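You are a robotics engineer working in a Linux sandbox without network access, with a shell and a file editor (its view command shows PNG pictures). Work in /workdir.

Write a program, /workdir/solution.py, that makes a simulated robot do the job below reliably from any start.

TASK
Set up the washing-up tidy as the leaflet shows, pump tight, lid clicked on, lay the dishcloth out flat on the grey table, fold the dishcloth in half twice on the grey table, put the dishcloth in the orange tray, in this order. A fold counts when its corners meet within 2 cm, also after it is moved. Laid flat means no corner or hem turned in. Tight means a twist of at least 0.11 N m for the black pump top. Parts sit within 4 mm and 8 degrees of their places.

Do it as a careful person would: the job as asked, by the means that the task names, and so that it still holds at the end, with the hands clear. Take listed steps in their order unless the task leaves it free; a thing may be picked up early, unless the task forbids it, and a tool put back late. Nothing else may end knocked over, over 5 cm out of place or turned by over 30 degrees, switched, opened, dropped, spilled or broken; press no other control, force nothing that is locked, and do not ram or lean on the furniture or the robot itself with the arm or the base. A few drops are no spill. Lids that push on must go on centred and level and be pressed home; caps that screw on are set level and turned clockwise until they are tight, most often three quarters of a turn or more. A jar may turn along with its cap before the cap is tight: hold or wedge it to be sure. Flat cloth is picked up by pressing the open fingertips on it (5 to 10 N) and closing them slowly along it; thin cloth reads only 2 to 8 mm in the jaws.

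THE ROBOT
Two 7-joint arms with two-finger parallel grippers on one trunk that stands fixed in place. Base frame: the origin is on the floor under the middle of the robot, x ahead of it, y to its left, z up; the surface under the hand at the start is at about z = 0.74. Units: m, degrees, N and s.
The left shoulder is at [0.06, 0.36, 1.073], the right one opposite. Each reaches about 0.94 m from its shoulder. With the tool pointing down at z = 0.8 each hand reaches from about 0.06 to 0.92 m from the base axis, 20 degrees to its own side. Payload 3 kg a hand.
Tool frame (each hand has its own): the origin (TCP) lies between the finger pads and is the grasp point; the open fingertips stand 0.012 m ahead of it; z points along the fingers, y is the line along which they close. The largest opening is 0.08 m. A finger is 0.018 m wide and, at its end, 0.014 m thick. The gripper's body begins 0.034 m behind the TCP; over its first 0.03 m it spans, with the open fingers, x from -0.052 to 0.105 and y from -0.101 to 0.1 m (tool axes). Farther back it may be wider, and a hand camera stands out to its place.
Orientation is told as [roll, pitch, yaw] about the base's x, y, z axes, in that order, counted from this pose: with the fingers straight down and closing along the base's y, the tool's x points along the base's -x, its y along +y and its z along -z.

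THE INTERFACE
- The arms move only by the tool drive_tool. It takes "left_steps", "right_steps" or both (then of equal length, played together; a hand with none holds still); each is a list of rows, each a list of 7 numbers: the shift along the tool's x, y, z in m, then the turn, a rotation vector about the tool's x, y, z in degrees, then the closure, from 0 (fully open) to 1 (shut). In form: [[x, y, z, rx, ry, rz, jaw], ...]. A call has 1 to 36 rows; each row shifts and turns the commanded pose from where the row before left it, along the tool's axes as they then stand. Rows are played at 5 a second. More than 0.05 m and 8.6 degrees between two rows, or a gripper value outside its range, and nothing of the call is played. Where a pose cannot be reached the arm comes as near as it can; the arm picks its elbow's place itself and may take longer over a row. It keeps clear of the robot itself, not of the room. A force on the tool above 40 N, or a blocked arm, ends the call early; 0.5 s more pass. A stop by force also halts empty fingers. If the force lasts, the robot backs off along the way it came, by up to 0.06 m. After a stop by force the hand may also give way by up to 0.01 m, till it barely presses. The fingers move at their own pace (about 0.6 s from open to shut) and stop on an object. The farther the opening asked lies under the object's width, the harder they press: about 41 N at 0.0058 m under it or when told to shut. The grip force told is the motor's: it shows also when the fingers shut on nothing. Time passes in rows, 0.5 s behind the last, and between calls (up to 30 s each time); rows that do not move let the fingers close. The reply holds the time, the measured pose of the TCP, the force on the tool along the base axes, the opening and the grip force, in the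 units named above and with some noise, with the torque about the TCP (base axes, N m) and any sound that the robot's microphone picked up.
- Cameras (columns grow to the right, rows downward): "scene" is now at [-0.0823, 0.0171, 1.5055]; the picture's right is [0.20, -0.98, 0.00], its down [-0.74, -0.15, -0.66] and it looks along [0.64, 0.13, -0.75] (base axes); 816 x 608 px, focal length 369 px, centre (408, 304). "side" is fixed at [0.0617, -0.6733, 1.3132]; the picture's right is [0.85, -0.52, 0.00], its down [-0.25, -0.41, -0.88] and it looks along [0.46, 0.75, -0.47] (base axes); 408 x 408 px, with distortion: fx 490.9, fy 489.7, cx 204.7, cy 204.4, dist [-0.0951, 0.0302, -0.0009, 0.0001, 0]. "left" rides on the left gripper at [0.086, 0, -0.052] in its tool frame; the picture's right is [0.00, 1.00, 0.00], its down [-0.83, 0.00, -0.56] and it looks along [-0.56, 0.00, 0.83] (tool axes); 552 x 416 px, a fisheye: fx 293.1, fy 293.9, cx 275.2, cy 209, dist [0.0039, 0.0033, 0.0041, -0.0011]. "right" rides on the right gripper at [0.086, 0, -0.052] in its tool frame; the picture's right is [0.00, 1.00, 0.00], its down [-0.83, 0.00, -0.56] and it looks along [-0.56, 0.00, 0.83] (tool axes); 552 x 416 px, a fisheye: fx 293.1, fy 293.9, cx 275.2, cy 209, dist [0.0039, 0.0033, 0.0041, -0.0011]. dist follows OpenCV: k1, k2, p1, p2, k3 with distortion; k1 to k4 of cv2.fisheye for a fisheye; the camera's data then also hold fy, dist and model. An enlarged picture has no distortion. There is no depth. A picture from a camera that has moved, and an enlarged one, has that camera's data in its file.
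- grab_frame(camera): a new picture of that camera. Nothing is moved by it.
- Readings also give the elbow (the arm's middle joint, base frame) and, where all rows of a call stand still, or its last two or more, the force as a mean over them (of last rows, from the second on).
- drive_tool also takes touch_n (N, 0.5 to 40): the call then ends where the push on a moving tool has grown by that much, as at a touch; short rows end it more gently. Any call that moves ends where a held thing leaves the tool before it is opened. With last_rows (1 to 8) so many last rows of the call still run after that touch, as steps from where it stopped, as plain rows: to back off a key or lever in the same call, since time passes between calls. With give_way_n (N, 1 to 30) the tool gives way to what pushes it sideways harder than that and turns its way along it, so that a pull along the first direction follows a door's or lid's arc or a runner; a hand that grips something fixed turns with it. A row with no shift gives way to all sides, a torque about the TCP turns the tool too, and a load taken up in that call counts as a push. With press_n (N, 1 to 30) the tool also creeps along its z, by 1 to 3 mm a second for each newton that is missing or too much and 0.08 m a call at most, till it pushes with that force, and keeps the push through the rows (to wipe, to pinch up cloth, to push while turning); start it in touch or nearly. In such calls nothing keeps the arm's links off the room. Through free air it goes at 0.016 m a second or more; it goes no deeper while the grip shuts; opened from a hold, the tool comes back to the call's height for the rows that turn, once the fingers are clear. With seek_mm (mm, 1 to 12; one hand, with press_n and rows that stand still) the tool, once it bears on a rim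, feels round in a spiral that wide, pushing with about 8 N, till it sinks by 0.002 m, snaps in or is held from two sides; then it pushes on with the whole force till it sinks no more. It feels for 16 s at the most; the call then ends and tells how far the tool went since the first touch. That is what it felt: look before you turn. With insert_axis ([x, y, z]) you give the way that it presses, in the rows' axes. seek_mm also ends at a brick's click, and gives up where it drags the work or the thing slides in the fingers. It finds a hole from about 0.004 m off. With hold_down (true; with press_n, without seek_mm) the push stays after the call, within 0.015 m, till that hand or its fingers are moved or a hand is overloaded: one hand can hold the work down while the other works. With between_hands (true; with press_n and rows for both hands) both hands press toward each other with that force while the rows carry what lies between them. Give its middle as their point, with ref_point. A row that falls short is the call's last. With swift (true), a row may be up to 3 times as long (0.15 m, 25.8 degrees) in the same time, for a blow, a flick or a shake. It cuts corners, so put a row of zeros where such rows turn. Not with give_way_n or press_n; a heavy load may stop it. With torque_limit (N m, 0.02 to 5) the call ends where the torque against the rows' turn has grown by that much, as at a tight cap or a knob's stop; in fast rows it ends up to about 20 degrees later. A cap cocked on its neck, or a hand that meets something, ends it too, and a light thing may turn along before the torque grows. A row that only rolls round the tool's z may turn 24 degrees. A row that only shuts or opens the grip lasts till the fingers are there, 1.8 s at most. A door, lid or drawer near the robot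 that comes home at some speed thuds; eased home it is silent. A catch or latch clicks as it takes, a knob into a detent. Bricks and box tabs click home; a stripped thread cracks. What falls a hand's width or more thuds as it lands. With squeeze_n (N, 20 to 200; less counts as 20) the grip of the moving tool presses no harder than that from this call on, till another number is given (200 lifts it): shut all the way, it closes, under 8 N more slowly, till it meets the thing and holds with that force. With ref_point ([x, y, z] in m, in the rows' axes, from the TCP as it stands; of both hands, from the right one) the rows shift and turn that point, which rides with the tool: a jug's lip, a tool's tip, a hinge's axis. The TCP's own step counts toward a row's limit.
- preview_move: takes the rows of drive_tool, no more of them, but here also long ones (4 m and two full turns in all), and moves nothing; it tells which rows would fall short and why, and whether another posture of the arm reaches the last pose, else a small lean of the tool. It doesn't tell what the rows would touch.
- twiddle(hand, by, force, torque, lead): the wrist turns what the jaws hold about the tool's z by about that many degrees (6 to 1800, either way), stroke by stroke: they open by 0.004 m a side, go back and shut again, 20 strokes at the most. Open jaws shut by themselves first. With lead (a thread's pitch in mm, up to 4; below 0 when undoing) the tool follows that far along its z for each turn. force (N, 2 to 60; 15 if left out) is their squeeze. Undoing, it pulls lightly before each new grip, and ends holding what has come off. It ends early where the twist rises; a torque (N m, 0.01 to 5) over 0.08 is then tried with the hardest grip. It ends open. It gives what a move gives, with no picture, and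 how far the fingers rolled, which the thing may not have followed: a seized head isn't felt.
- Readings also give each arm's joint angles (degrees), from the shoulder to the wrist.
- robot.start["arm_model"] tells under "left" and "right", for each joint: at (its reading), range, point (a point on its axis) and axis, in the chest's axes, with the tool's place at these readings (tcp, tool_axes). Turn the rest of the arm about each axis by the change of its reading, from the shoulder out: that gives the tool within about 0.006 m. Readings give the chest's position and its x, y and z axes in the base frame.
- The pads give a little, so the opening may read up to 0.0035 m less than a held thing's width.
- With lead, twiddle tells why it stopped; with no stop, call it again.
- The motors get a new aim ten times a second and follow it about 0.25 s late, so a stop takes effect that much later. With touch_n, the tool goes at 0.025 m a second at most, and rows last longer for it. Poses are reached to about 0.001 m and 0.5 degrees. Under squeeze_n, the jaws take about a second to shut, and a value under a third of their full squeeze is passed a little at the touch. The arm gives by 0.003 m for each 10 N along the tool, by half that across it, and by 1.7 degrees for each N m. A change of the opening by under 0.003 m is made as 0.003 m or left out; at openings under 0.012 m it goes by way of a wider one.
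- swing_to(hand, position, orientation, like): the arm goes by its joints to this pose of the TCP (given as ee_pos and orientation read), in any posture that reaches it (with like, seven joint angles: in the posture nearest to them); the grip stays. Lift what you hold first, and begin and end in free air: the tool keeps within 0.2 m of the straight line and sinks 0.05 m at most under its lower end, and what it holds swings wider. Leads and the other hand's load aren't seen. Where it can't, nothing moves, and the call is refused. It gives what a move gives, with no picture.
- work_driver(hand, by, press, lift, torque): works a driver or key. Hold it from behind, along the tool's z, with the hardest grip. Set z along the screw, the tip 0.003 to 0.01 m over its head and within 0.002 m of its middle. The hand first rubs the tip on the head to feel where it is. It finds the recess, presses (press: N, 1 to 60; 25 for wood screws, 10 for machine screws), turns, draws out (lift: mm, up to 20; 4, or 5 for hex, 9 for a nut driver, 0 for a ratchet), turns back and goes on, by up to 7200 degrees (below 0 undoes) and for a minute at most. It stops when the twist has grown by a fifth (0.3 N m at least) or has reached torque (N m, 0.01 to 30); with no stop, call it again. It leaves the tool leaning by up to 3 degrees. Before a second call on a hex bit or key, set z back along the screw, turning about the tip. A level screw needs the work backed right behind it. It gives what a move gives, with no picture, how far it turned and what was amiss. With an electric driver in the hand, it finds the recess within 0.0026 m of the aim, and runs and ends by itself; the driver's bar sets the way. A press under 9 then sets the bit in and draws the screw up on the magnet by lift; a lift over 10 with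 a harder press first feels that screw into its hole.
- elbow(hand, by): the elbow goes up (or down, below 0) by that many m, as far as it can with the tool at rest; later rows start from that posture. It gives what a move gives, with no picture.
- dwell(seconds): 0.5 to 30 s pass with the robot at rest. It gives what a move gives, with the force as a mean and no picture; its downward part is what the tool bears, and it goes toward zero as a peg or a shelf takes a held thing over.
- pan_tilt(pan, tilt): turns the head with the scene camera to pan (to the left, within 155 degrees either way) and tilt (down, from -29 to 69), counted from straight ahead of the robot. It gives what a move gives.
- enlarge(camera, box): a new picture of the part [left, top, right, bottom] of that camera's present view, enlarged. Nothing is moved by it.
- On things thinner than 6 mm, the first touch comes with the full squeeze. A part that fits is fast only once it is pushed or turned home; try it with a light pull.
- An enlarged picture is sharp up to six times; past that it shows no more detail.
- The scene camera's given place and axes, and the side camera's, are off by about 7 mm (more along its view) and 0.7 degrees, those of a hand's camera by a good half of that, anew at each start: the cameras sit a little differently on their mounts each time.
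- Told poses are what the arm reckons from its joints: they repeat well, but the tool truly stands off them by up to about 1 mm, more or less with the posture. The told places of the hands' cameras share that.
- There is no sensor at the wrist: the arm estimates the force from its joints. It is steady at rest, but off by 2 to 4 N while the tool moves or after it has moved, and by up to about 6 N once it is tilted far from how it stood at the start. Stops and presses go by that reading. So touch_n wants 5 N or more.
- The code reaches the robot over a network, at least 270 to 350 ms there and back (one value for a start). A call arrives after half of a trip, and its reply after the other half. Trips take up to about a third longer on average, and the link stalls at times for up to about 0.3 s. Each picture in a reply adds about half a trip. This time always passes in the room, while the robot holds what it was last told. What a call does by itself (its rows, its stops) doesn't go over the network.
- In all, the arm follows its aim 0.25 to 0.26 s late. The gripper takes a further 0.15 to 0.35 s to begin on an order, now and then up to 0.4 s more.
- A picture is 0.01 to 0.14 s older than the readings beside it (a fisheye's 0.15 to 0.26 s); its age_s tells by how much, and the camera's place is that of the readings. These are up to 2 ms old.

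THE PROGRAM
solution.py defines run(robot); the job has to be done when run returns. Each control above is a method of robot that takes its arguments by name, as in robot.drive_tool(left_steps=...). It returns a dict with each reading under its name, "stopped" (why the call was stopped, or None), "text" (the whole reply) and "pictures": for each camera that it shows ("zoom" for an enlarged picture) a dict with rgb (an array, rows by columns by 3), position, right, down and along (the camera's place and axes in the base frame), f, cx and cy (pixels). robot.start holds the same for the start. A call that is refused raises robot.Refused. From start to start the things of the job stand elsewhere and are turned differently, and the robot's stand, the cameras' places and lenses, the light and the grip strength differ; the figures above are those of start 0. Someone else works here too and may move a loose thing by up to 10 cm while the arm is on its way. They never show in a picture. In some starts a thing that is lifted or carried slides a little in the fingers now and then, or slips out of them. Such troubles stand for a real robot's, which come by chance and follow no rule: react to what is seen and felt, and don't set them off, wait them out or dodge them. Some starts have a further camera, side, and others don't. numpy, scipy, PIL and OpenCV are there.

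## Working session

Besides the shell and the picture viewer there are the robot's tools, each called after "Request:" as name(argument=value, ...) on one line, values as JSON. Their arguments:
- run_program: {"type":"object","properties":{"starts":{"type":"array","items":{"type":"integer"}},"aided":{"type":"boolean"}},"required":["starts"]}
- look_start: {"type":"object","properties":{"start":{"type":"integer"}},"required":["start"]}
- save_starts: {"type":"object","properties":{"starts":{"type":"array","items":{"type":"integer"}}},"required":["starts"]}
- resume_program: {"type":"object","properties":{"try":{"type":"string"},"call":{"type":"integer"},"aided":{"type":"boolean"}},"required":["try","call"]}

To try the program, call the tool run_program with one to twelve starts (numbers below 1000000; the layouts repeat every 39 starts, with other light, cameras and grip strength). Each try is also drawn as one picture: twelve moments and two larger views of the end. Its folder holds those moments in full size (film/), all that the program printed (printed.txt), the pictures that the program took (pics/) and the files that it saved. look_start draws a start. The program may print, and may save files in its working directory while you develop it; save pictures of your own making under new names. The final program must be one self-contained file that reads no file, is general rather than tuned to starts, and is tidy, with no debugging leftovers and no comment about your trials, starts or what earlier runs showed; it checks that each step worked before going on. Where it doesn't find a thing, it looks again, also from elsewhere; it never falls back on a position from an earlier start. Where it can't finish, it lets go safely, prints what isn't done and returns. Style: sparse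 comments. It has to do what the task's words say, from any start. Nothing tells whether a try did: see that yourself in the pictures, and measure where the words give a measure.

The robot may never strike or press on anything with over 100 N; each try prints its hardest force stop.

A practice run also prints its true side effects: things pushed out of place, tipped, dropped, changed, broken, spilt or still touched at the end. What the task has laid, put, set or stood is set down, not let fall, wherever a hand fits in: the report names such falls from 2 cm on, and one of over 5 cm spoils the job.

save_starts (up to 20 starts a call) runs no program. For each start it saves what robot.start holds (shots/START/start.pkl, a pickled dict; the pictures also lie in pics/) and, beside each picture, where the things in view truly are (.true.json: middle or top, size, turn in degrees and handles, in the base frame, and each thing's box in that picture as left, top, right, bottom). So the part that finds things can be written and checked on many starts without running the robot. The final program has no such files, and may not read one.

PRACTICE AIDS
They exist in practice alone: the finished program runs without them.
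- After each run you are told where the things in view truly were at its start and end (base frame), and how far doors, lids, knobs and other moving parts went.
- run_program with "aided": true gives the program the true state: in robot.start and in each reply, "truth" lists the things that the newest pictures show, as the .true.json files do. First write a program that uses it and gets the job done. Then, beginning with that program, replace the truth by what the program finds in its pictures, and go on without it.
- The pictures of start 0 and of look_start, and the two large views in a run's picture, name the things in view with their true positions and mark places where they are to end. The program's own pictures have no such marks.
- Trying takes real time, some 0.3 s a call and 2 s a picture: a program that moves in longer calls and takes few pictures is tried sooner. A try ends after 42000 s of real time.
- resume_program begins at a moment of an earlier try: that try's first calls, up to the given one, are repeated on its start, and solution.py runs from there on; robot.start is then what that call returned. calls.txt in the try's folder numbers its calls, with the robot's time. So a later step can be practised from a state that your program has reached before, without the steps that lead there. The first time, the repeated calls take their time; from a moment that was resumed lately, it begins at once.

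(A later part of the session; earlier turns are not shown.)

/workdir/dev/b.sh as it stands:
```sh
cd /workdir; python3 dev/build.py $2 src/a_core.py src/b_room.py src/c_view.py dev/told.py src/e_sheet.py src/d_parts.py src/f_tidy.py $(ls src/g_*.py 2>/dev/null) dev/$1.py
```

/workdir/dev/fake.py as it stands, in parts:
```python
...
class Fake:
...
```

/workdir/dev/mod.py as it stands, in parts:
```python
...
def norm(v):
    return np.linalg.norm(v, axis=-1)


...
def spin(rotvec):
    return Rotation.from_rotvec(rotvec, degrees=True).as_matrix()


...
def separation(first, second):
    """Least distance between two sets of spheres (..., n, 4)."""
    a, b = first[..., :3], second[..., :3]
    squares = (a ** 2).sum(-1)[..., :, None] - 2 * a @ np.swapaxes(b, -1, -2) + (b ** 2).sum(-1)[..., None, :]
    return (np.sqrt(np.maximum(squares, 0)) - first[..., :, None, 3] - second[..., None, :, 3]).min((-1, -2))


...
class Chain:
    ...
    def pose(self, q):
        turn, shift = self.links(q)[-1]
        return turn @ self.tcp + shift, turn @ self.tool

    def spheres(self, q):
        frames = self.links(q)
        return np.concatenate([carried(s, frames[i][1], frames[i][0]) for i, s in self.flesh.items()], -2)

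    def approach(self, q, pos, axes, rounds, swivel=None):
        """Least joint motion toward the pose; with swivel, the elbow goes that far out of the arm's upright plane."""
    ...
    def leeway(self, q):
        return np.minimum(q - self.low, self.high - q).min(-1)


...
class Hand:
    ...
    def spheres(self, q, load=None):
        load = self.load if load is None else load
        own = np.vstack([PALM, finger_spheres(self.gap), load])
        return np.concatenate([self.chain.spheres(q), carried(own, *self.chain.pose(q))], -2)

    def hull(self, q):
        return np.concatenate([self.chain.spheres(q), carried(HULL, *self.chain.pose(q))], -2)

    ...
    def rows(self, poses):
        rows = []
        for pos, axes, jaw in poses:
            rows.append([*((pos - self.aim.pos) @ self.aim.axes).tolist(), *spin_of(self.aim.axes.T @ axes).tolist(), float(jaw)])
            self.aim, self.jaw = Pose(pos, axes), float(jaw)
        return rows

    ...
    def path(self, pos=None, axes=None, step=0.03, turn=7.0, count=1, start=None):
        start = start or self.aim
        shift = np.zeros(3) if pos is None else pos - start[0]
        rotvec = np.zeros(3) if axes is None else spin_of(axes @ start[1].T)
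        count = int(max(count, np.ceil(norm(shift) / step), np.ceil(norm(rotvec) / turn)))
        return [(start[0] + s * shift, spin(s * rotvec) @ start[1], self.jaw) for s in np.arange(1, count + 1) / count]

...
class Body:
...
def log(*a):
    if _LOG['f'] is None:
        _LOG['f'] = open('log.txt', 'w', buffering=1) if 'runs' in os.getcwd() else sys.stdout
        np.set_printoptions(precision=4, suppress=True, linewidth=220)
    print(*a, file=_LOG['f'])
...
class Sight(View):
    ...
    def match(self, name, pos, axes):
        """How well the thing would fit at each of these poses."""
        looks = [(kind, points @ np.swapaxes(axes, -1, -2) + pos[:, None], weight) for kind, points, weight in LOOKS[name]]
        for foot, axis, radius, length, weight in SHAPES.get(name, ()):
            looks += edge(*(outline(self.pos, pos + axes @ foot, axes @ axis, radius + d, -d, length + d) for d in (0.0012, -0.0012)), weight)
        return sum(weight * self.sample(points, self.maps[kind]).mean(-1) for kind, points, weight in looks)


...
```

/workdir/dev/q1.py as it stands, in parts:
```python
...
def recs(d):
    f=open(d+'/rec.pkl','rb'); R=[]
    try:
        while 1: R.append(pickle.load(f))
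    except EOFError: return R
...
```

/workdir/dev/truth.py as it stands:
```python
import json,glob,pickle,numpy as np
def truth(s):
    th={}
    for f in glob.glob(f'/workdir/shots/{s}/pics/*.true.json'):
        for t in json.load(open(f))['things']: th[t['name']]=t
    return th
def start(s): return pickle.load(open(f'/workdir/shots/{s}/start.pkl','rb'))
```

```bash
cd /workdir; cat dev/q1.py dev/q2.py; grep -n -B3 -A2 "#209 " runs/029_start54/log.txt | cut -c1-420; grep -h "offer off" runs/029_start{43,46,48,53,55,58}/log.txt | cut -c1-150 | head -70
```

```text
"""Real and foreseen postures in two-handed calls."""
from p1 import *
import pickle,glob
def recs(d):
    f=open(d+'/rec.pkl','rb'); R=[]
    try:
        while 1: R.append(pickle.load(f))
    except EOFError: return R
if __name__=='__main__':
  b=Body(Fake(0)); rows=[]
  for d in sorted(glob.glob('/workdir/runs/028_start*')):
    R=recs(d); prev=None
    for i,(c,a,r) in enumerate(R):
        if 'left_joint angles' not in r: continue
        q={h:np.array(r[h.name+'_joint angles']) for h in (b.left,b.right)}
        if c=='drive_tool' and 'left_steps' in a and 'right_steps' in a and prev is not None and len(a['left_steps'])>8 and not r['stopped']:
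            pq={}; least=1
            for h in q:
                p,ax=h.chain.pose(prev[h]); x=prev[h]; L=[]
                for row in a[h.name+'_steps']:
                    p=p+ax@row[:3]; ax=ax@spin(row[3:6]); x=h.chain.approach(x,p,ax,3); L.append(x)
                pq[h]=x
            real=separation(*(h.hull(q[h]) for h in q)); pred=separation(*(h.hull(pq[h]) for h in q))
            rows.append((real,pred,d[-7:],i+1,'leant' in r['text'],[np.round(q[h]-pq[h])[[0,2,4]].tolist() for h in q]))
        prev=q
  rows.sort(key=lambda r:r[0]-r[1])
  for r in rows[:8]+sorted(rows)[:10]: print('%.3f %.3f'%r[:2],*r[2:])
  print(len(rows),np.percentile([r[0]-r[1] for r in rows],[1,5,25,50,75,95]))
"""Best two-handed second fold."""
from p6 import *
mod.trace=lambda *a:None
for n in map(int,sys.argv[1:]):
  for length,width,half in ((.275,.168,.064),(.33,.275,.117)):
    f=F3(n); body=Body(f); room=assembled(n); eyes=E(body,room); job=L(body,room,eyes); crew=job.crew
    room.things['tray']=upright((min(job.front+0.55,0.94),room.wall-0.789,TABLE),90)
    res=[]
    for h in crew.hands:
        tip=vec(job.front-job.overhang,job.lane+h.side*half,TABLE); goal=tip+(length,0,0)
        C=job.hem_courses(h,tip,goal,lambda tilt:paging(tip,goal,job.tilt,tilt))
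        res.append(crew.rank(h,C,()))
        if os.environ.get('WHY') and width<.2: why(crew,h,[c for c in C if c.tag==(-90*h.side,-17*h.side,25)],top=4)
    (L_,lc,lh),(R_,rc,rh)=res
    ap=np.array([separation(lh[:,i,None],rh).min(0) for i in range(len(L_))]); ok=(lc[:,None]<15)&(rc<15)
    i,j=np.unravel_index(np.where(ok,ap,-1).argmax(),ap.shape)
    print(n,'%.2f'%room.front,width,'best apart %.3f'%ap[i,j],L_[i].tag,R_[j].tag,'%.1f %.1f'%(lc[i],rc[j]),'at step',separation(lh[:,i],rh[:,j]).argmin()-1)
306-  #207 t541.9 drive[7] {'touch_n': 10} L[0.2859,0.046,0.7449] o[34.9,0.0,-89.9] F[0.0,0.3,1.7] T[-0.05,0.07,0.22] g0.0780 R[0.2821,-0.0834,0.7502] o[-35.1,-0.1,89.9] F[-0.2,0.8,1.9] T[-0.16,0.07,0.12] g0.0775  
307-  #208 t546.2 drive[17]  L[0.2841,0.0462,0.7639] o[35.3,0.0,-89.9] F[-0.1,0.3,1.1] T[0.18,-0.11,0.12] g0.0024 R[0.2806,-0.0837,0.7644] o[-35.1,0.2,90.2] F[0.0,-0.2,-0.3] T[0.13,-0.05,0.24] g0.0026  
308-   HELD [0.0024, 0.0026]
309:  #209 t549.9 drive[30]  L[0.452,0.044,0.8404] o[-6.6,-10.6,-88.7] F[0.6,0.6,0.2] T[0.05,0.15,0.28] g0.0024 R[0.449,-0.0857,0.8397] o[14.0,-10.3,87.4] F[0.3,0.4,-0.5] T[0.16,-0.05,0.29] g0.0026 STOP:row 15 (left hand): the arm was blocked {'the left forearm leant on something, up to 41 N': '', 'stops so far': 1}
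310-TROUBLE a hand was stopped: stopped in row 15 (left hand): the arm was blocked; the commanded pose is now the measured one
311-  #210 t554.8 drive[20]  L[0.5573,0.0435,0.7891] o[-6.8,-10.6,-88.7] F[-1.7,0.5,-0.1] T[-0.03,-0.05,0.24] g0.0024 R[0.5573,-0.0847,0.7901] o[13.9,-10.3,87.5] F[-0.1,0.2,0.1] T[0.08,-0.16,0.21] g0.0026  {'the left forearm leant on something, up to 26 N': '', 'stops so far': 1}
   offer off [56.  59.1] y 6 true - seen [[1.0, -0.0, 1.0], [0.0, -4.0, 1.0]]
   offer off [-1.6  1.7] y -3 true - seen [[4.0, -2.0, -12.0], [1.0, -2.0, -4.0]]
   offer off [36.2 38.8] y -5 true - seen [[0.0, 2.0, 1.0], [-2.0, 3.0, 3.0]]
   offer off [-0.9 -0.3] y -2 true - seen [[2.0, 1.0, -8.0], [-1.0, 4.0, -4.0]]
   offer off [330.1 164.3] y 137 true - seen [[-1.0, -3.0, 5.0], [165.0, -7.0, 5.0]]
   offer off [ 0.7 -3.2] y 3 true - seen [[1.0, -2.0, 0.0], [5.0, 164.0, 0.0]]
   offer off [278.6] y -49 true - seen [[-4.0, 1.0, 1.0]]
   offer off [-1.7] y 1 true - seen [[2.0, -1.0, -5.0]]
   offer off [59.5 49. ] y 18 true - seen [[1.0, -1.0, 1.0], [2.0, 1.0, 7.0]]
   offer off [1.9 1.1] y -0 true - seen [[4.0, -1.0, -10.0], [1.0, 2.0, 5.0]]
   offer off [39.9 33.5] y 5 true - seen [[3.0, -3.0, 10.0], [2.0, -0.0, 1.0]]
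   offer off [ 1.6 -0.5] y 3 true - seen [[0.0, -4.0, 3.0], [1.0, 0.0, -5.0]]
   offer off [335.6 168.4] y 139 true - seen [[0.0, 3.0, 1.0], [164.0, -7.0, 3.0]]
   offer off [ 2.3 -4. ] y 7 true - seen [[-2.0, -2.0, -5.0], [9.0, 161.0, -1.0]]
   offer off [280.8] y 23 true - seen [[-2.0, -4.0, 5.0]]
   offer off [-2.3] y 3 true - seen [[6.0, 1.0, 2.0]]
   offer off [87.2 93.5] y -19 true - seen [[2.0, 1.0, 2.0], [1.0, 11.0, 11.0]]
   offer off [-4.8  2. ] y 2 true - seen [[6.0, -0.0, -4.0], [-3.0, 4.0, 3.0]]
   offer off [34.8 39.8] y -0 true - seen [[-1.0, -2.0, 1.0], [-1.0, -2.0, 3.0]]
   offer off [-0.2  2. ] y -1 true - seen [[1.0, -3.0, -9.0], [1.0, -1.0, -6.0]]
   offer off [332.4 162.7] y 135 true - seen [[2.0, 1.0, 1.0], [165.0, -2.0, 11.0]]
   offer off [ 2.9 -2.7] y 6 true - seen [[-3.0, 0.0, -1.0], [4.0, 164.0, 7.0]]
   offer off [281.7] y 108 true - seen [[-2.0, -5.0, 7.0]]
   offer off [-3.] y 4 true - seen [[3.0, -1.0, 6.0]]
   offer off [49.4 51.6] y 10 true - seen [[2.0, -4.0, 1.0], [1.0, 0.0, 1.0]]
   offer off [0.6 5.5] y -1 true - seen [[4.0, -4.0, -10.0], [-4.0, -0.0, -4.0]]
   offer off [40.3 38.5] y -4 true - seen [[-3.0, 3.0, 2.0], [-1.0, -0.0, 3.0]]
   offer off [-0.9 -3.3] y 1 true - seen [[-1.0, 2.0, -6.0], [1.0, 1.0, -5.0]]
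   offer off [334.3 168.1] y 142 true - seen [[-1.0, 1.0, 2.0], [162.0, -4.0, 3.0]]
   offer off [ 3.4 -1.8] y 4 true - seen [[-4.0, -1.0, -1.0], [4.0, 163.0, 1.0]]
   offer off [284.] y 11 true - seen [[-1.0, -3.0, 6.0]]
   offer off [0.9] y 2 true - seen [[1.0, -1.0, -4.0]]
   offer off [55.7 43.5] y 19 true - seen [[2.0, -2.0, 1.0], [2.0, -3.0, 1.0]]
   offer off [ 2.5 -0. ] y 1 true - seen [[4.0, -3.0, -11.0], [3.0, -0.0, -4.0]]
   offer off [38.1 34.4] y 3 true - seen [[-0.0, 1.0, 1.0], [2.0, -1.0, 4.0]]
   offer off [-0.1 -1.9] y 1 true - seen [[1.0, -0.0, -5.0], [2.0, 1.0, 2.0]]
   offer off [332.2 166.3] y 137 true - seen [[1.0, -3.0, 4.0], [167.0, 0.0, 3.0]]
   offer off [ 1.3 -4.1] y 4 true - seen [[3.0, -1.0, 1.0], [0.0, 165.0, -2.0]]
   offer off [278.1] y 108 true - seen [[-0.0, -1.0, 1.0]]
   offer off [-2.8] y 1 true - seen [[3.0, 1.0, -9.0]]
   offer off [95.1 53.2] y 41 true - seen [[2.0, -3.0, 1.0], [3.0, 5.0, 1.0]]
   offer off [5. 4.] y 5 true - seen [[1.0, -2.0, -9.0], [-4.0, 1.0, -5.0]]
   offer off [40.2 36.1] y 3 true - seen [[-1.0, -2.0, 1.0], [3.0, -2.0, 4.0]]
   offer off [ 0.8 -1.8] y 0 true - seen [[3.0, -4.0, -13.0], [3.0, -1.0, 3.0]]
   offer off [331.9 166.1] y 143 true - seen [[0.0, 2.0, 3.0], [159.0, -6.0, 12.0]]
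   offer off [ 1.6 -4. ] y 5 true - seen [[-5.0, -3.0, -3.0], [4.0, 157.0, 5.0]]
   offer off [281.3] y 7 true - seen [[-2.0, 1.0, 1.0]]
   offer off [-1.2] y 4 true - seen [[1.0, -2.0, -7.0]]
```

```bash
cd /workdir; grep -H "passed its limit" runs/0{1,2}*/log.txt | grep -v TROUBLE | sed -E 's/runs\///; s/log.txt: +//; s/the force on the tool passed its limit//; s/\(the readings.*//; s/T\[[^]]*\]//g' | cut -c1-260 | tail -30
```

```text
016_start16/#173 t427.1 drive[2]  L[0.4647,-0.0247,0.8163] o[-0.4,0.0,-90.2] F[-0.5,-1.3,-2.3]  g0.0048 R[0.4686,-0.2548,0.8409] o[-0.6,12.7,87.7] F[2.1,0.2,-0.2]  g0.0021 STOP:row 2 (right hand):  at 53 N 
016_start2/#127 t327.1 drive[4]  L[0.246,0.1397,0.7986] o[-0.3,-0.2,-0.2] F[-1.7,0.6,1.0]  g0.0583 R[0.2465,-0.28,0.7999] o[-4.4,23.9,-1.5] F[0.1,-1.5,0.6]  g0.0576 STOP:row 3 (right hand):  at 40 N 
016_start3/#201 t522.5 drive[8]  L[0.4728,0.1256,0.752] o[-0.1,0.0,-89.9] F[0.1,-0.6,1.8]  g0.0560 R[0.4731,-0.1041,0.7563] o[0.0,0.0,90.1] F[-0.7,-1.3,1.5]  g0.0499 STOP:row 2 (left hand):  at 40 N 
016_start8/#68 t161.7 drive[5]  L[0.3581,0.1344,0.7739] o[0.3,0.2,0.4] F[2.0,-1.5,0.5]  g0.0027 R[0.3592,-0.1759,0.7722] o[-0.4,0.1,-0.3] F[-0.6,-0.1,-0.8]  g0.0040 STOP:row 3 (left hand):  at 42 N 
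016_start8/#69 t162.9 drive[2]  L[0.3576,0.1325,0.7738] o[0.9,0.2,0.3] F[0.5,-2.2,2.7]  g0.0027 R[0.3593,-0.1754,0.7637] o[-0.4,0.1,-0.3] F[-0.3,1.9,-0.1]  g0.0040 STOP:row 2 (left hand):  at 51 N 
016_start8/#73 t171.7 drive[4]  L[0.3499,0.1817,0.8363] o[0.6,-0.1,0.3] F[0.6,-0.6,0.5]  g0.0582 R[0.3503,-0.22,0.835] o[-0.5,-0.1,0.2] F[-0.3,1.4,-0.3]  g0.0580 STOP:row 4 (right hand):  at 40 N 
016_start8/#78 t184.6 swing  R[0.4194,-0.2394,0.864] o[-2.4,27.6,28.5] F[-0.6,1.5,-0.3]  g0.0359 STOP:stopped (right hand):  at 61 N 
016_start9/#66 t159.3 drive[4]  L[0.4298,0.1368,0.8418] o[-0.4,-0.1,0.2] F[-0.8,-1.0,0.0]  g0.0584 R[0.4302,-0.2694,0.8386] o[-0.5,-0.4,0.8] F[-0.8,1.6,-1.8]  g0.0584 STOP:row 4 (right hand):  at 62 N 
021_start0/#14 t277.1 drive[8]  L[0.48,0.0068,0.7523] o[-0.1,0.0,-90.0] F[-0.6,0.9,-1.3]  g0.0000 STOP:row 8 (left hand):  at 40 N 
027_start42/#191 t427.9 swing  L[0.5277,0.4465,0.9563] o[-3.8,-4.4,9.5] F[1.7,-0.2,-0.4]  g0.0524 STOP:stopped (left hand):  at 40 N 
027_start42/#210 t473.4 swing  L[0.6254,0.4926,0.9161] o[-0.9,-11.3,122.0] F[-0.2,-0.2,0.8]  g0.0313 STOP:stopped (left hand):  at 41 N 
027_start42/#233 t531.0 swing  L[0.6277,0.4924,0.9187] o[-1.3,-11.1,122.4] F[0.9,0.0,-1.1]  g0.0313 STOP:stopped (left hand):  at 43 N 
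027_start42/#256 t590.1 swing  L[0.625,0.4913,0.9153] o[-1.1,-10.7,122.7] F[0.5,-1.2,-0.5]  g0.0313 STOP:stopped (left hand):  at 40 N 
027_start55/#35 t79.9 drive[1]  L[0.5562,0.3702,0.7763] o[0.1,-0.2,-1.9] F[2.4,0.6,2.5]  g0.0394 STOP:row 1 (left hand):  at 40 N 
028_start10/#450 t850.6 drive[2]  L[0.3224,0.1002,0.7541] o[0.1,-0.3,-41.2] F[1.1,-1.3,4.0]  g0.0460 R[0.3345,-0.1211,0.7562] o[0.0,14.9,44.6] F[-1.4,-0.6,1.1]  g0.0464 STOP:row 2 (left hand):  at 68 N 
028_start10/#1187 t2260.1 drive[8]  L[0.3639,0.1347,0.7547] o[0.4,-0.6,-45.4] F[2.7,-1.0,0.8]  g0.0023 R[0.5499,0.1369,0.7563] o[0.1,-15.0,42.7] F[-3.0,0.0,-0.5]  g0.0023 STOP:row 8 (left hand):  at 55 N 
028_start10/#1371 t2716.9 drive[2]  L[0.3639,0.1303,0.7562] o[0.0,15.1,-43.6] F[0.8,-1.9,0.1]  g0.0460 R[0.3706,-0.1546,0.7558] o[-0.1,14.9,45.0] F[-0.6,-0.4,2.6]  g0.0460 STOP:row 2 (right hand):  at 55 N 
028_start12/#351 t1010.3 drive[6]  L[0.7612,0.1024,0.7564] o[-2.5,0.6,164.3] F[1.7,-0.1,2.7]  g0.0361 R[0.7739,-0.1084,0.7561] o[0.1,0.0,42.7] F[-0.7,1.0,1.1]  g0.0357 STOP:row 6 (left hand):  at 92 N 
028_start9/#79 t201.1 swing  R[0.5055,-0.156,1.1104] o[1.5,-2.3,39.6] F[0.3,14.7,-0.7]  g0.0024 STOP:stopped (left hand):  at 66 N 
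028_start9/#80 t202.4 swing  R[0.5064,-0.1705,1.1114] o[1.7,-2.5,36.7] F[-0.9,12.1,-1.5]  g0.0024 STOP:stopped (right hand):  at 49 N 
028_start9/#81 t203.8 swing  R[0.5058,-0.1873,1.1118] o[2.0,-3.2,34.0] F[-0.8,11.8,-0.9]  g0.0024 STOP:stopped (right hand):  at 50 N 
028_start9/#82 t205.1 swing  R[0.5029,-0.2045,1.1123] o[2.4,-3.3,31.0] F[0.2,12.4,-0.9]  g0.0021 STOP:stopped (right hand):  at 51 N 
028_start9/#83 t206.4 swing  R[0.4998,-0.221,1.1123] o[2.7,-3.2,28.6] F[-0.4,11.1,-1.0]  g0.0021 STOP:stopped (right hand):  at 50 N 
028_start9/#84 t207.8 swing  R[0.4958,-0.2383,1.1139] o[3.0,-3.3,26.0] F[-1.5,11.7,-1.6]  g0.0021 STOP:stopped (right hand):  at 48 N 
028_start9/#85 t209.2 swing  R[0.489,-0.2641,1.1165] o[3.2,-3.1,22.5] F[-1.9,14.0,-1.5]  g0.0021 STOP:stopped (left hand):  at 58 N 
028_start9/#86 t210.6 swing  R[0.4831,-0.2799,1.1171] o[3.5,-3.1,20.2] F[-1.7,11.7,-0.8]  g0.0021 STOP:stopped (right hand):  at 51 N 
028_start9/#87 t212.0 swing  R[0.4763,-0.2965,1.1176] o[4.4,-3.3,17.6] F[-1.8,12.0,-1.4]  g0.0021 STOP:stopped (left hand):  at 52 N 
028_start9/#88 t213.4 swing  R[0.4687,-0.314,1.1186] o[5.2,-3.1,14.8] F[-1.9,11.7,-1.6]  g0.0021 STOP:stopped (right hand):  at 50 N 
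028_start9/#89 t214.7 swing  R[0.46,-0.3367,1.1183] o[4.3,-2.5,12.6] F[-0.9,-0.5,-2.5]  g0.0021 STOP:stopped (left hand):  at 55 N 
029_start49/#294 t574.5 drive[2]  L[0.358,0.1124,0.7562] o[-0.2,14.9,-41.0] F[-0.5,-2.1,0.9]  g0.0561 R[0.376,-0.1183,0.7558] o[0.0,-14.8,-131.2] F[0.4,0.1,1.5]  g0.0565 STOP:row 2 (left hand):  at 57 N 
```

```bash
cd /workdir; cat dev/p1.py | head -50; cat > dev/q5.py <<'E'
from q1 import *
b=Body(Fake(0))
R=recs('/workdir/runs/029_start54')
c,a,r=R[208]; prev={h:np.array(R[207][2][h.name+'_joint angles']) for h in (b.left,b.right)}
P={}
for h in prev:
    p,ax=h.chain.pose(prev[h]); x=prev[h]; L=[]
    for row in a[h.name+'_steps']:
        p=p+ax@row[:3]; ax=ax@spin(row[3:6]); x=h.chain.approach(x,p,ax,3); L.append(x)
    P[h]=np.array(L)
sep=separation(b.left.hull(P[b.left]),b.right.hull(P[b.right])); print((sep*1000).round(0))
q={h:np.array(r[h.name+'_joint angles']) for h in prev}
print('real',separation(*(h.hull(q[h]) for h in q)))
for h in q:
    i=norm(h.chain.pose(P[h])[0]-h.chain.pose(q[h])[0]).argmin(); print(h.name,i,q[h],P[h][i].round(1))
A,B=(h.hull(q[h]) for h in q); D=norm(A[:,None,:3]-B[:,:3])-A[:,None,3]-B[:,3]
for k in np.argsort(D.ravel())[:6]:
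    i,j=np.unravel_index(k,D.shape); print(i,j,D[i,j].round(4),A[i].round(3),B[j].round(3))
print(r['text'][:900])
E
cd dev; sh b.sh r_cloth mod; python3 q5.py
```

```text
"""Planning of all assembly steps on the saved layouts."""
import sys,time; sys.path.insert(0,'/workdir/dev')
from fake import *
from told import NAMES
def layout(n):
    T=truth(n); room=Room(); t=T['grey table']['top']; room.front=t[0]-0.357; room.wall=t[1]+0.459
    for k,t in T.items():
        name=NAMES.get(k)
        if k=='dishcloth': room.cloth=balls([vec(np.array(t['centre'][:2])+d,TABLE+.008) for d in lattice(*[np.arange(-.05,.051,.025)]*2)],.02)
        if name in(None,'leaflet'): continue
        c=np.array(t['centre'])
        if name!='pump': room.things[name]=upright(at_height(c,TABLE),t['yaw'])
        elif t['tilt']<20: room.things[name]=upright(c-.0085*heading(t['yaw']-90)-.045*UP,t['yaw']-90)
        else:
            y=t['yaw']-90+62.6*(t['tilt']>100); room.things[name]=lying(c+.014*heading(y)-.007*heading(y+90),y,1,t['tilt']>100)
    return room
if __name__=='__main__':
  for n in map(int,sys.argv[1:]):
    print('=====',n); f=Fake(n); body=Body(f); room=layout(n); job=Tidy(body,room,None); t0=time.time()
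    mod.trace=lambda *a:None
    body.right.park(room.solids()); body.left.park(room.solids())
    for name in list(PARTS)[:int(os.environ.get('N',6))]:
        try:
            h=body.left; st=job.plan(name)
            if not st and name=='pump':
                def pick(name,stations,width):
                    s=h.swing(stations,room.solids()); print('   end grip %.1f room %.4f'%(s.cost,s.room)); job.g=s.tag; room.things.pop(name); return s.tag
                class Ey:
                    def survey(s):
                        P=h.aim; room.things['pump']=Pose(P.pos-RISE*UP-P.axes@job.g.axes.T@job.g.pos,P.axes@job.g.axes.T)
                job.pick=pick; job.eyes=Ey(); job.lay_pump_free(); st=job.plan(name)
            if not st: raise Trouble('no plan')
            s=h.swing(st,room.solids()); grip=s.tag
            h.load=spheres_of(name,Pose(-grip.pos@grip.axes,grip.axes.T)); room.things.pop(name)
            h.swing(job.puts(name,grip),room.solids(),level=None if name=='pump' else 12)
        except Trouble as e: print('   !!!',name,e)
        h.load=np.zeros((0,4))
        room.things[name]=upright(room.seat(name),bearing(room.things['base'].axes[:,0])-90); room.fitted.append(name)
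        if name=='pump':
            try: h.swing(job.plan_strokes(),room.solids())
            except Trouble as e: print('   !!!',e)
    print('   cpu %.0f'%(time.time()-t0))
[16. 16. 16. 16. 16. 16. 15. 19. 23. 28. 32. 36. 41. 41. 41. 41. 42. 42.
 42. 42. 42. 42. 42. 42. 42. 41. 51. 61. 70. 80.]
real 0.03984309740843135
left 12 [-37.2  48.4  68.1 133.5 -54.4  40.  -19.5] [-36.7  47.7  67.3 133.2 -52.7  39.3 -20.7]
right 12 [ 11.6  16.1  19.9 137.4  18.9  35.1 -73.8] [ 20.4  16.2  11.  135.8  23.   37.7 -77. ]
39 39 0.0398 [0.459 0.018 0.908 0.019] [ 0.464 -0.059  0.906  0.019]
39 31 0.0729 [0.459 0.018 0.908 0.019] [ 0.477 -0.108  0.96   0.046]
31 39 0.0736 [0.465 0.067 0.963 0.046] [ 0.464 -0.059  0.906  0.019]
22 39 0.0742 [0.458 0.055 0.901 0.022] [ 0.464 -0.059  0.906  0.019]
39 22 0.0744 [0.459 0.018 0.908 0.019] [ 0.463 -0.097  0.899  0.022]
14 11 0.0744 [0.478 0.09  1.08  0.054] [ 0.397 -0.081  1.07   0.061]
t: 549.9
left_ee_pos: [0.452, 0.044, 0.8404]
left_orientation: [-6.6, -10.6, -88.7]
left_ft_force: [0.6, 0.6, 0.2]
left_ft_torque: [0.05, 0.15, 0.28]
left_finger_gap: 0.0024
left_grasp_force: 30.3
left_joint angles: [-37.2, 48.4, 68.1, 133.5, -54.4, 40.0, -19.5]
left_elbow: [0.3112, 0.4538, 1.2599]
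right_ee_pos: [0.449, -0.0857, 0.8397]
right_orientation: [14.0, -10.3, 87.4]
right_ft_force: [0.3, 0.4, -0.5]
right_ft_torque: [0.16, -0.05, 0.29]
right_finger_gap: 0.0026
right_grasp_force: 29.6
right_joint angles: [11.6, 16.1, 19.9, 137.4, 18.9, 35.1, -73.8]
right_elbow: [0.214, -0.3001, 1.3551]
left joints allow a turn about the tool's z of: [200.0, -190.0]
right joints allow a turn about the tool's z of: [200.0, -190.0]
the left forearm leant on something, up to 41 N
chest position: [0.0008, -0.0004, 1.073]
chest axes: [[1.0, 0.0002, -0.0007], [-0.0002, 1.0, 0.0006], [0.0007, -0.0006, 1.0
```

```bash
cd /workdir; grep -E "edges|PLAN both" runs/029_start54/log.txt | cut -c1-200; cat >> dev/q5.py <<'E'
print('----')
h=b.left
for k in (205,206,207,208,209,210):
    r=R[k][2]; S=h.chain.spheres(np.array(r['left_joint angles'])); i=(S[:,1]+S[:,3]).argmax(); print(k+1,i,S[i].round(3),(S[i,1]+S[i,3]).round(3), r['left_elbow'], 'leant' in r['text'])
print([(h.chain.spheres(x)[:,[1,3]].sum(1).max()).round(3) for x in P[h]])
print(h.chain.spheres(q[h]).round(3))
E
cd dev; python3 q5.py | sed -n '/----/,$p'; python3 - <<'E'
import sys; sys.path.insert(0,'/workdir/dev')
from fake import *
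T=truth(15)
for k,t in T.items():
    if k in ('grey table',) or 'wall' in k or 'cup' in k or 'shelf' in k: print(k,t)
E
ls /workdir/runs/029_start54/film
```

```text
edges 0.2835 0.5585
edges 0.2885 0.5500
   PLAN both 4.2 (-90, 0, 0, 15) (90, 0, 0, -15) apart 0.018
   PLAN both 12.2 (-90, (9, 9), 0) (90, (-9, 2), 12) apart 0.009
   PLAN both 12.0 (-90, (9, 9), 0) (90, (-9, 2), 12) apart 0.011
   PLAN both 7.9 (-90, (17, 6), 25) (90, (0, 11), 25) apart 0.015
   PLAN both 7.6 (-90, (0, -11), 12) (90, (0, 11), 25) apart 0.010
   PLAN both 6.4 (-90, -20, 0, 0) (-90, 0, 0, 0) apart 0.027
   PLAN both 8.4 (90, -20, -25, -15) (-90, 0, 0, 0) apart 0.007
   PLAN both 5.1 (90, 0, 0, 0) (90, 0, 0, 0) apart 0.036
----
206 0 [0.073 0.341 1.176 0.075] 0.416 [0.142, 0.2338, 1.3632] False
207 0 [0.127 0.36  1.155 0.075] 0.435 [0.298, 0.2929, 1.2859] False
208 2 [0.241 0.364 1.332 0.075] 0.439 [0.2798, 0.297, 1.3061] False
209 2 [0.248 0.503 1.283 0.075] 0.578 [0.3112, 0.4538, 1.2599] True
210 2 [0.302 0.484 1.233 0.075] 0.559 [0.3539, 0.4321, 1.1961] True
211 2 [0.302 0.484 1.233 0.075] 0.559 [0.3539, 0.4321, 1.1961] False
[np.float64(0.447), np.float64(0.453), np.float64(0.458), np.float64(0.466), np.float64(0.473), np.float64(0.479), np.float64(0.487), np.float64(0.504), np.float64(0.525), np.float64(0.548), np.float64(0.557), np.float64(0.566), np.float64(0.575), np.float64(0.574), np.float64(0.574), np.float64(0.572), np.float64(0.57), np.float64(0.567), np.float64(0.564), np.float64(0.562), np.float64(0.562), np.float64(0.562), np.float64(0.56), np.float64(0.559), np.float64(0.557), np.float64(0.556), np.float64(0.561), np.float64(0.566), np.float64(0.57), np.float64(0.574)]
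[[0.123 0.408 1.143 0.075]
 [0.185 0.455 1.213 0.075]
 [0.248 0.503 1.283 0.075]
 [0.324 0.488 1.225 0.066]
 [0.297 0.421 1.294 0.066]
 [0.391 0.437 1.274 0.07 ]
 [0.401 0.386 1.228 0.064]
 [0.409 0.341 1.189 0.064]
 [0.381 0.284 1.156 0.052]
 [0.361 0.23  1.121 0.052]
 [0.36  0.182 1.084 0.052]
 [0.378 0.141 1.042 0.061]
 [0.443 0.164 1.03  0.054]
 [0.461 0.127 1.055 0.054]
 [0.478 0.09  1.08  0.054]
 [0.467 0.071 0.982 0.05 ]]
grey table {'name': 'grey table', 'top': [0.648, 0.09, 0.74], 'size': [0.89, 0.705], 'yaw': -90.0}
00_0s.png
01_38s.png
02_72s.png
03_98s.png
04_124s.png
05_161s.png
06_228s.png
07_283s.png
08_355s.png
09_447s.png
10_590s.png
11_722s.png
```

```bash
cd /workdir; cat > dev/q6.py <<'E'
from q1 import *
b=Body(Fake(0)); h=b.left
R=recs('/workdir/runs/029_start54')
prev=None
for k in range(200,210):
    c,a,r=R[k]
    if 'left_joint angles' not in r: continue
    q=np.array(r['left_joint angles']); s=''
    if c=='swing_to' and a['hand']=='left': s='like %s'%np.round(a['like'],1)
    if c=='drive_tool' and 'left_steps' in a:
        p,ax=h.chain.pose(prev); x=prev
        for row in a['left_steps']:
            p=p+ax@row[:3]; ax=ax@spin(row[3:6]); x=h.chain.approach(x,p,ax,3)
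        s='pred %s'%x.round(1)
    print(k+1,c,q,s,r['left_ee_pos'],r['left_orientation']); prev=q
print(h.chain.low,h.chain.high)
E
cd dev; python3 q6.py
```

```text
Traceback (most recent call last):
  File "/workdir/dev/q6.py", line 11, in <module>
    p,ax=h.chain.pose(prev); x=prev
         ~~~~~~~~~~~~^^^^^^
  File "/workdir/dev/mod.py", line 182, in pose
    turn, shift = self.links(q)[-1]
                  ~~~~~~~~~~^^^
  File "/workdir/dev/mod.py", line 173, in links
    a = np.radians(q[..., i] - self.at[i])[..., None, None]
                   ~^^^^^^^^
TypeError: 'NoneType' object is not subscriptable
```

```bash
cd /workdir/dev; sed -i "s/if c=='drive_tool' and 'left_steps' in a:/if c=='drive_tool' and 'left_steps' in a and prev is not None:/" q6.py; python3 q6.py
```

```text
202 drive_tool [ 64.7  -3.3  -2.6 114.  -21.7  77.  -66.3]  [0.3617, -0.0643, 1.1297] [0.1, 22.0, -134.7]
203 swing_to [ 1.000e-01 -3.930e+01 -2.000e-01  1.507e+02  0.000e+00  6.850e+01
 -2.000e-01] like [  0.  -39.2  -0.  150.5  -0.   68.7   0. ] [0.4, 0.3602, 1.0995] [-0.2, -0.1, -0.1]
204 swing_to [ 1.000e-01 -3.920e+01 -2.000e-01  1.506e+02  0.000e+00  6.850e+01
 -2.000e-01]  [0.4001, 0.3601, 1.0996] [-0.1, -0.1, -0.2]
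205 swing_to [ 53.6  -6.6  -0.6 164.  -90.1  27.3  47.6] like [ 55.4  -6.8  -2.4 164.1 -90.4  27.5  47.7] [0.2875, 0.0856, 0.8668] [34.9, 0.1, -89.9]
206 drive_tool [  55.5   12.7    2.4  152.9 -100.4   30.1   64.4] pred [  56.2   12.7    1.8  152.8 -100.2   29.9   64.3] [0.2862, 0.0466, 0.7967] [35.0, 0.0, -89.9]
207 drive_tool [ 1.000e-01  3.930e+01  5.310e+01  1.508e+02 -1.155e+02  5.880e+01
  6.290e+01] pred [  54.1   24.3    1.2  146.  -110.9   30.8   73.6] [0.2859, 0.046, 0.7449] [34.9, 0.0, -89.9]
208 drive_tool [  -1.4   34.9   56.   152.3 -112.4   56.7   62.1] pred [  -2.1   35.3   56.3  152.4 -112.4   56.7   61.6] [0.2841, 0.0462, 0.7639] [35.3, 0.0, -89.9]
209 drive_tool [-37.2  48.4  68.1 133.5 -54.4  40.  -19.5] pred [-34.3  51.4  64.1 119.5 -51.5  44.4 -30.2] [0.452, 0.044, 0.8404] [-6.6, -10.6, -88.7]
210 drive_tool [-27.1  59.5  58.1 113.2 -54.6  44.8 -28.9] pred [-27.3  59.6  58.4 113.3 -54.9  44.8 -28.9] [0.5573, 0.0435, 0.7891] [-6.8, -10.6, -88.7]
[-164.  -99. -164.    6. -164.  -33. -209.] [164.  99. 164. 174. 164. 179. 119.]
```

```bash
cd /workdir/dev; cat > q7.py <<'E'
from q1 import *
b=Body(Fake(0)); rows=[]
for d in sorted(glob.glob('/workdir/runs/029_start*')):
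    R=recs(d); prev=None
    for i,(c,a,r) in enumerate(R):
        if 'left_joint angles' not in r: continue
        q={h:np.array(r[h.name+'_joint angles']) for h in (b.left,b.right)}
        if c=='drive_tool' and 'left_steps' in a and 'right_steps' in a and prev is not None and len(a['left_steps'])>3 and not r['stopped']:
            P={}
            for h in q:
                p,ax=h.chain.pose(prev[h]); x=prev[h]; L=[]
                for row in a[h.name+'_steps']:
                    p=p+ax@row[:3]; ax=ax@spin(row[3:6]); x=h.chain.approach(x,p,ax,2); L.append(x)
                P[h]=np.array(L)
            A,B=(h.hull(P[h]) for h in q)
            arm=separation(A[:,:16],B[:,:16]).min(); mix=min(separation(A[:,:16],B[:,16:]).min(),separation(A[:,16:],B[:,:16]).min()); hand=separation(A[:,16:],B[:,16:]).min()
            dev=[np.abs(q[h]-P[h][-1]).max() for h in q]; k=int(np.argmax(dev)); h=list(q)[k]
            rows.append((max(dev),arm,mix,hand,d[-2:],i+1,h.name[0],np.abs(P[h][:,5]).min(),h.chain.leeway(P[h]).min(),np.abs(P[h][:,0]).max(), P[h][:,3].max()))
        prev=q
print(len(rows))
f=lambda r:print('dev %.0f arm %.3f mix %.3f hand %.3f %s #%d %s j5 %.0f lee %.0f j0 %.0f j3 %.0f'%r)
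for r in sorted(rows)[::-1][:12]: f(r)
print()
for r in sorted(rows,key=lambda r:r[1])[:14]: f(r)
E
python3 q7.py
```

```text
315
dev 54 arm 0.022 mix 0.035 hand 0.017 54 #207 l j5 30 lee 22 j0 56 j3 152
dev 7 arm 0.071 mix 0.094 hand 0.085 45 #223 l j5 11 lee 14 j0 25 j3 160
dev 6 arm 0.140 mix 0.134 hand 0.153 45 #216 r j5 11 lee 20 j0 21 j3 154
dev 6 arm 0.022 mix 0.035 hand 0.017 44 #244 r j5 11 lee 24 j0 46 j3 150
dev 5 arm 0.053 mix 0.056 hand 0.026 53 #131 l j5 19 lee 26 j0 10 j3 148
dev 5 arm 0.022 mix 0.035 hand 0.017 46 #180 l j5 11 lee 26 j0 46 j3 148
dev 5 arm 0.047 mix 0.059 hand 0.076 51 #251 l j5 37 lee 28 j0 36 j3 146
dev 5 arm 0.053 mix 0.066 hand 0.049 54 #247 l j5 11 lee 19 j0 26 j3 155
dev 5 arm 0.073 mix 0.086 hand 0.096 51 #215 l j5 28 lee 26 j0 32 j3 148
dev 4 arm 0.101 mix 0.154 hand 0.121 44 #54 l j5 27 lee 15 j0 23 j3 159
dev 4 arm 0.021 mix 0.033 hand 0.016 55 #146 l j5 23 lee 23 j0 38 j3 151
dev 4 arm 0.076 mix 0.088 hand 0.099 43 #105 r j5 29 lee 20 j0 38 j3 154

dev 0 arm 0.005 mix 0.007 hand 0.018 51 #95 l j5 32 lee 59 j0 31 j3 115
dev 0 arm 0.005 mix 0.007 hand 0.016 51 #96 r j5 53 lee 17 j0 1 j3 73
dev 0 arm 0.007 mix 0.009 hand 0.018 51 #97 r j5 53 lee 17 j0 1 j3 72
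dev 0 arm 0.009 mix 0.017 hand 0.010 52 #76 l j5 20 lee 46 j0 1 j3 128
dev 1 arm 0.009 mix 0.037 hand 0.103 54 #155 l j5 37 lee 53 j0 36 j3 106
dev 0 arm 0.010 mix 0.012 hand 0.023 51 #99 l j5 32 lee 60 j0 31 j3 112
dev 0 arm 0.010 mix 0.017 hand 0.011 52 #74 r j5 30 lee 49 j0 12 j3 125
dev 1 arm 0.010 mix 0.017 hand 0.010 52 #78 l j5 20 lee 43 j0 6 j3 131
dev 0 arm 0.010 mix 0.013 hand 0.014 58 #56 l j5 51 lee 22 j0 24 j3 67
dev 0 arm 0.010 mix 0.013 hand 0.014 58 #55 l j5 52 lee 22 j0 24 j3 72
dev 1 arm 0.010 mix 0.061 hand 0.022 51 #139 l j5 59 lee 33 j0 20 j3 60
dev 0 arm 0.011 mix 0.015 hand 0.015 58 #58 l j5 50 lee 22 j0 24 j3 66
dev 0 arm 0.011 mix 0.057 hand 0.080 48 #40 r j5 22 lee 53 j0 24 j3 104
dev 0 arm 0.011 mix 0.060 hand 0.022 51 #137 l j5 58 lee 33 j0 20 j3 62
```

```bash
cd /workdir/dev; cat > q8.py <<'E'
from q1 import *
b=Body(Fake(0)); rows=[]
for d in sorted(glob.glob('/workdir/runs/02[89]_start*')):
    R=recs(d); prev=None
    for i,(c,a,r) in enumerate(R[:400]):
        if 'left_joint angles' not in r: continue
        q={h:np.array(r[h.name+'_joint angles']) for h in (b.left,b.right)}
        if c=='drive_tool' and prev is not None and not r['stopped']:
            for h in q:
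                if h.name+'_steps' not in a or r[h.name+'_ee_pos'][0]>0.35 or len(a[h.name+'_steps'])<4: continue
                p,ax=h.chain.pose(prev[h]); x=prev[h]; L=[]
                for row in a[h.name+'_steps']:
                    p=p+ax@row[:3]; ax=ax@spin(row[3:6]); x=h.chain.approach(x,p,ax,2); L.append(x)
                S=h.chain.spheres(np.array(L))[:,3:].reshape(-1,4); k=(norm(S[:,:2])-S[:,3]).argmin()
                rows.append((np.abs(q[h]-x).max(),norm(S[k,:2])-S[k,3],d[-11:],i+1,h.name[0],S[k].round(3).tolist(),x.round().tolist()))
        prev=q
print(len(rows))
for r in sorted(rows)[::-1][:7]+sorted(rows,key=lambda r:r[1])[:12]: print('dev %.0f r %.3f'%r[:2],*r[2:])
E
python3 q8.py
```

```text
170
dev 54 r 0.099 029_start54 207 l [0.146, 0.046, 0.945, 0.054] [54.0, 24.0, 1.0, 146.0, -111.0, 31.0, 74.0]
dev 14 r 0.059 /028_start8 195 r [0.064, -0.108, 1.286, 0.066] [155.0, 26.0, -103.0, 166.0, 39.0, 34.0, 106.0]
dev 6 r 0.111 /028_start8 203 r [0.163, 0.028, 1.021, 0.054] [55.0, 18.0, 7.0, 146.0, -72.0, 21.0, 41.0]
dev 5 r 0.084 028_start11 160 r [0.138, 0.0, 1.047, 0.054] [55.0, 16.0, 7.0, 147.0, -93.0, 33.0, 60.0]
dev 5 r 0.094 028_start11 125 r [0.147, -0.022, 1.047, 0.054] [53.0, 15.0, 6.0, 150.0, -97.0, 32.0, 62.0]
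dev 5 r 0.115 /028_start8 161 l [0.168, -0.013, 1.069, 0.054] [55.0, 17.0, 5.0, 147.0, -75.0, 20.0, 42.0]
dev 4 r 0.094 /028_start2 99 r [0.147, -0.02, 0.998, 0.054] [54.0, 15.0, 5.0, 150.0, -96.0, 31.0, 61.0]
dev 14 r 0.059 /028_start8 195 r [0.064, -0.108, 1.286, 0.066] [155.0, 26.0, -103.0, 166.0, 39.0, 34.0, 106.0]
dev 4 r 0.084 028_start11 161 r [0.138, -0.0, 0.986, 0.054] [59.0, 27.0, 0.0, 140.0, -103.0, 31.0, 68.0]
dev 5 r 0.084 028_start11 160 r [0.138, 0.0, 1.047, 0.054] [55.0, 16.0, 7.0, 147.0, -93.0, 33.0, 60.0]
dev 1 r 0.089 028_start11 162 r [0.143, 0.0, 0.957, 0.054] [60.0, 22.0, 2.0, 144.0, -98.0, 31.0, 66.0]
dev 1 r 0.092 /028_start2 101 r [0.145, -0.021, 0.965, 0.054] [58.0, 21.0, 2.0, 147.0, -102.0, 31.0, 68.0]
dev 1 r 0.093 028_start11 127 r [0.145, -0.022, 0.964, 0.054] [58.0, 21.0, 2.0, 147.0, -102.0, 31.0, 69.0]
dev 1 r 0.094 028_start11 126 r [0.146, -0.021, 0.987, 0.054] [57.0, 26.0, 0.0, 143.0, -107.0, 30.0, 71.0]
dev 1 r 0.094 /028_start2 100 r [0.146, -0.021, 0.987, 0.054] [57.0, 26.0, -0.0, 143.0, -106.0, 30.0, 71.0]
dev 4 r 0.094 /028_start2 99 r [0.147, -0.02, 0.998, 0.054] [54.0, 15.0, 5.0, 150.0, -96.0, 31.0, 61.0]
dev 5 r 0.094 028_start11 125 r [0.147, -0.022, 1.047, 0.054] [53.0, 15.0, 6.0, 150.0, -97.0, 32.0, 62.0]
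dev 0 r 0.097 029_start54 189 l [0.15, 0.018, 0.957, 0.054] [58.0, 19.0, 2.0, 152.0, -81.0, 40.0, 53.0]
dev 1 r 0.097 029_start54 208 l [0.144, 0.046, 0.964, 0.054] [-2.0, 35.0, 56.0, 152.0, -112.0, 57.0, 62.0]
```

```bash
cd /workdir; cat > dev/s1.py <<'E'
import re,glob,sys
rows=[]
for f in sorted(glob.glob('/workdir/runs/0[23][0-9]_start*/log.txt')):
    if f.split('/')[3][:3] not in sys.argv[1:]: continue
    cur=None; last=None; n=0
    for l in open(f):
        m=re.match(r'CLOTH (\d+) share ([\d.]+)',l)
        if m:
            if cur and 'span' in cur: cur['after']=float(m[2]); rows.append(cur)
            cur=None; last=float(m[2]); pic=int(m[1])
        m=re.match(r"SPREAD score ([-\d.]+) (\w+) \['([\d.]+)', '([\d.]+)'\] nip (\d)",l)
        if m: cur=dict(f=f.split('/')[3].replace('start',''),pic=pic,before=last,score=float(m[1]),way=m[2][0],mis=(float(m[3]),float(m[4])),nip=m[5])
        m=re.match(r"\s+SPAN ([\d.]+) ([\d.]+) ([\d.]+)",l)
        if m and cur: cur['span']=float(m[1]); cur['gaps']=(float(m[2])*1000,float(m[3])*1000)
for r in sorted(rows,key=lambda r:-r['score']):
    print('%s/%d %.2f sc%.1f %s m%.2f,%.2f n%s sp%.0f g%.1f,%.1f > %.2f'%(r['f'][1:],r['pic'],r['before'],r['score'],r['way'],*r['mis'],r['nip'],r['span']*1000,*r['gaps'],r['after']))
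E
python3 dev/s1.py 028 029 | paste - - | column -t -s$'\t'
```

```text
bash: column: command not found
```

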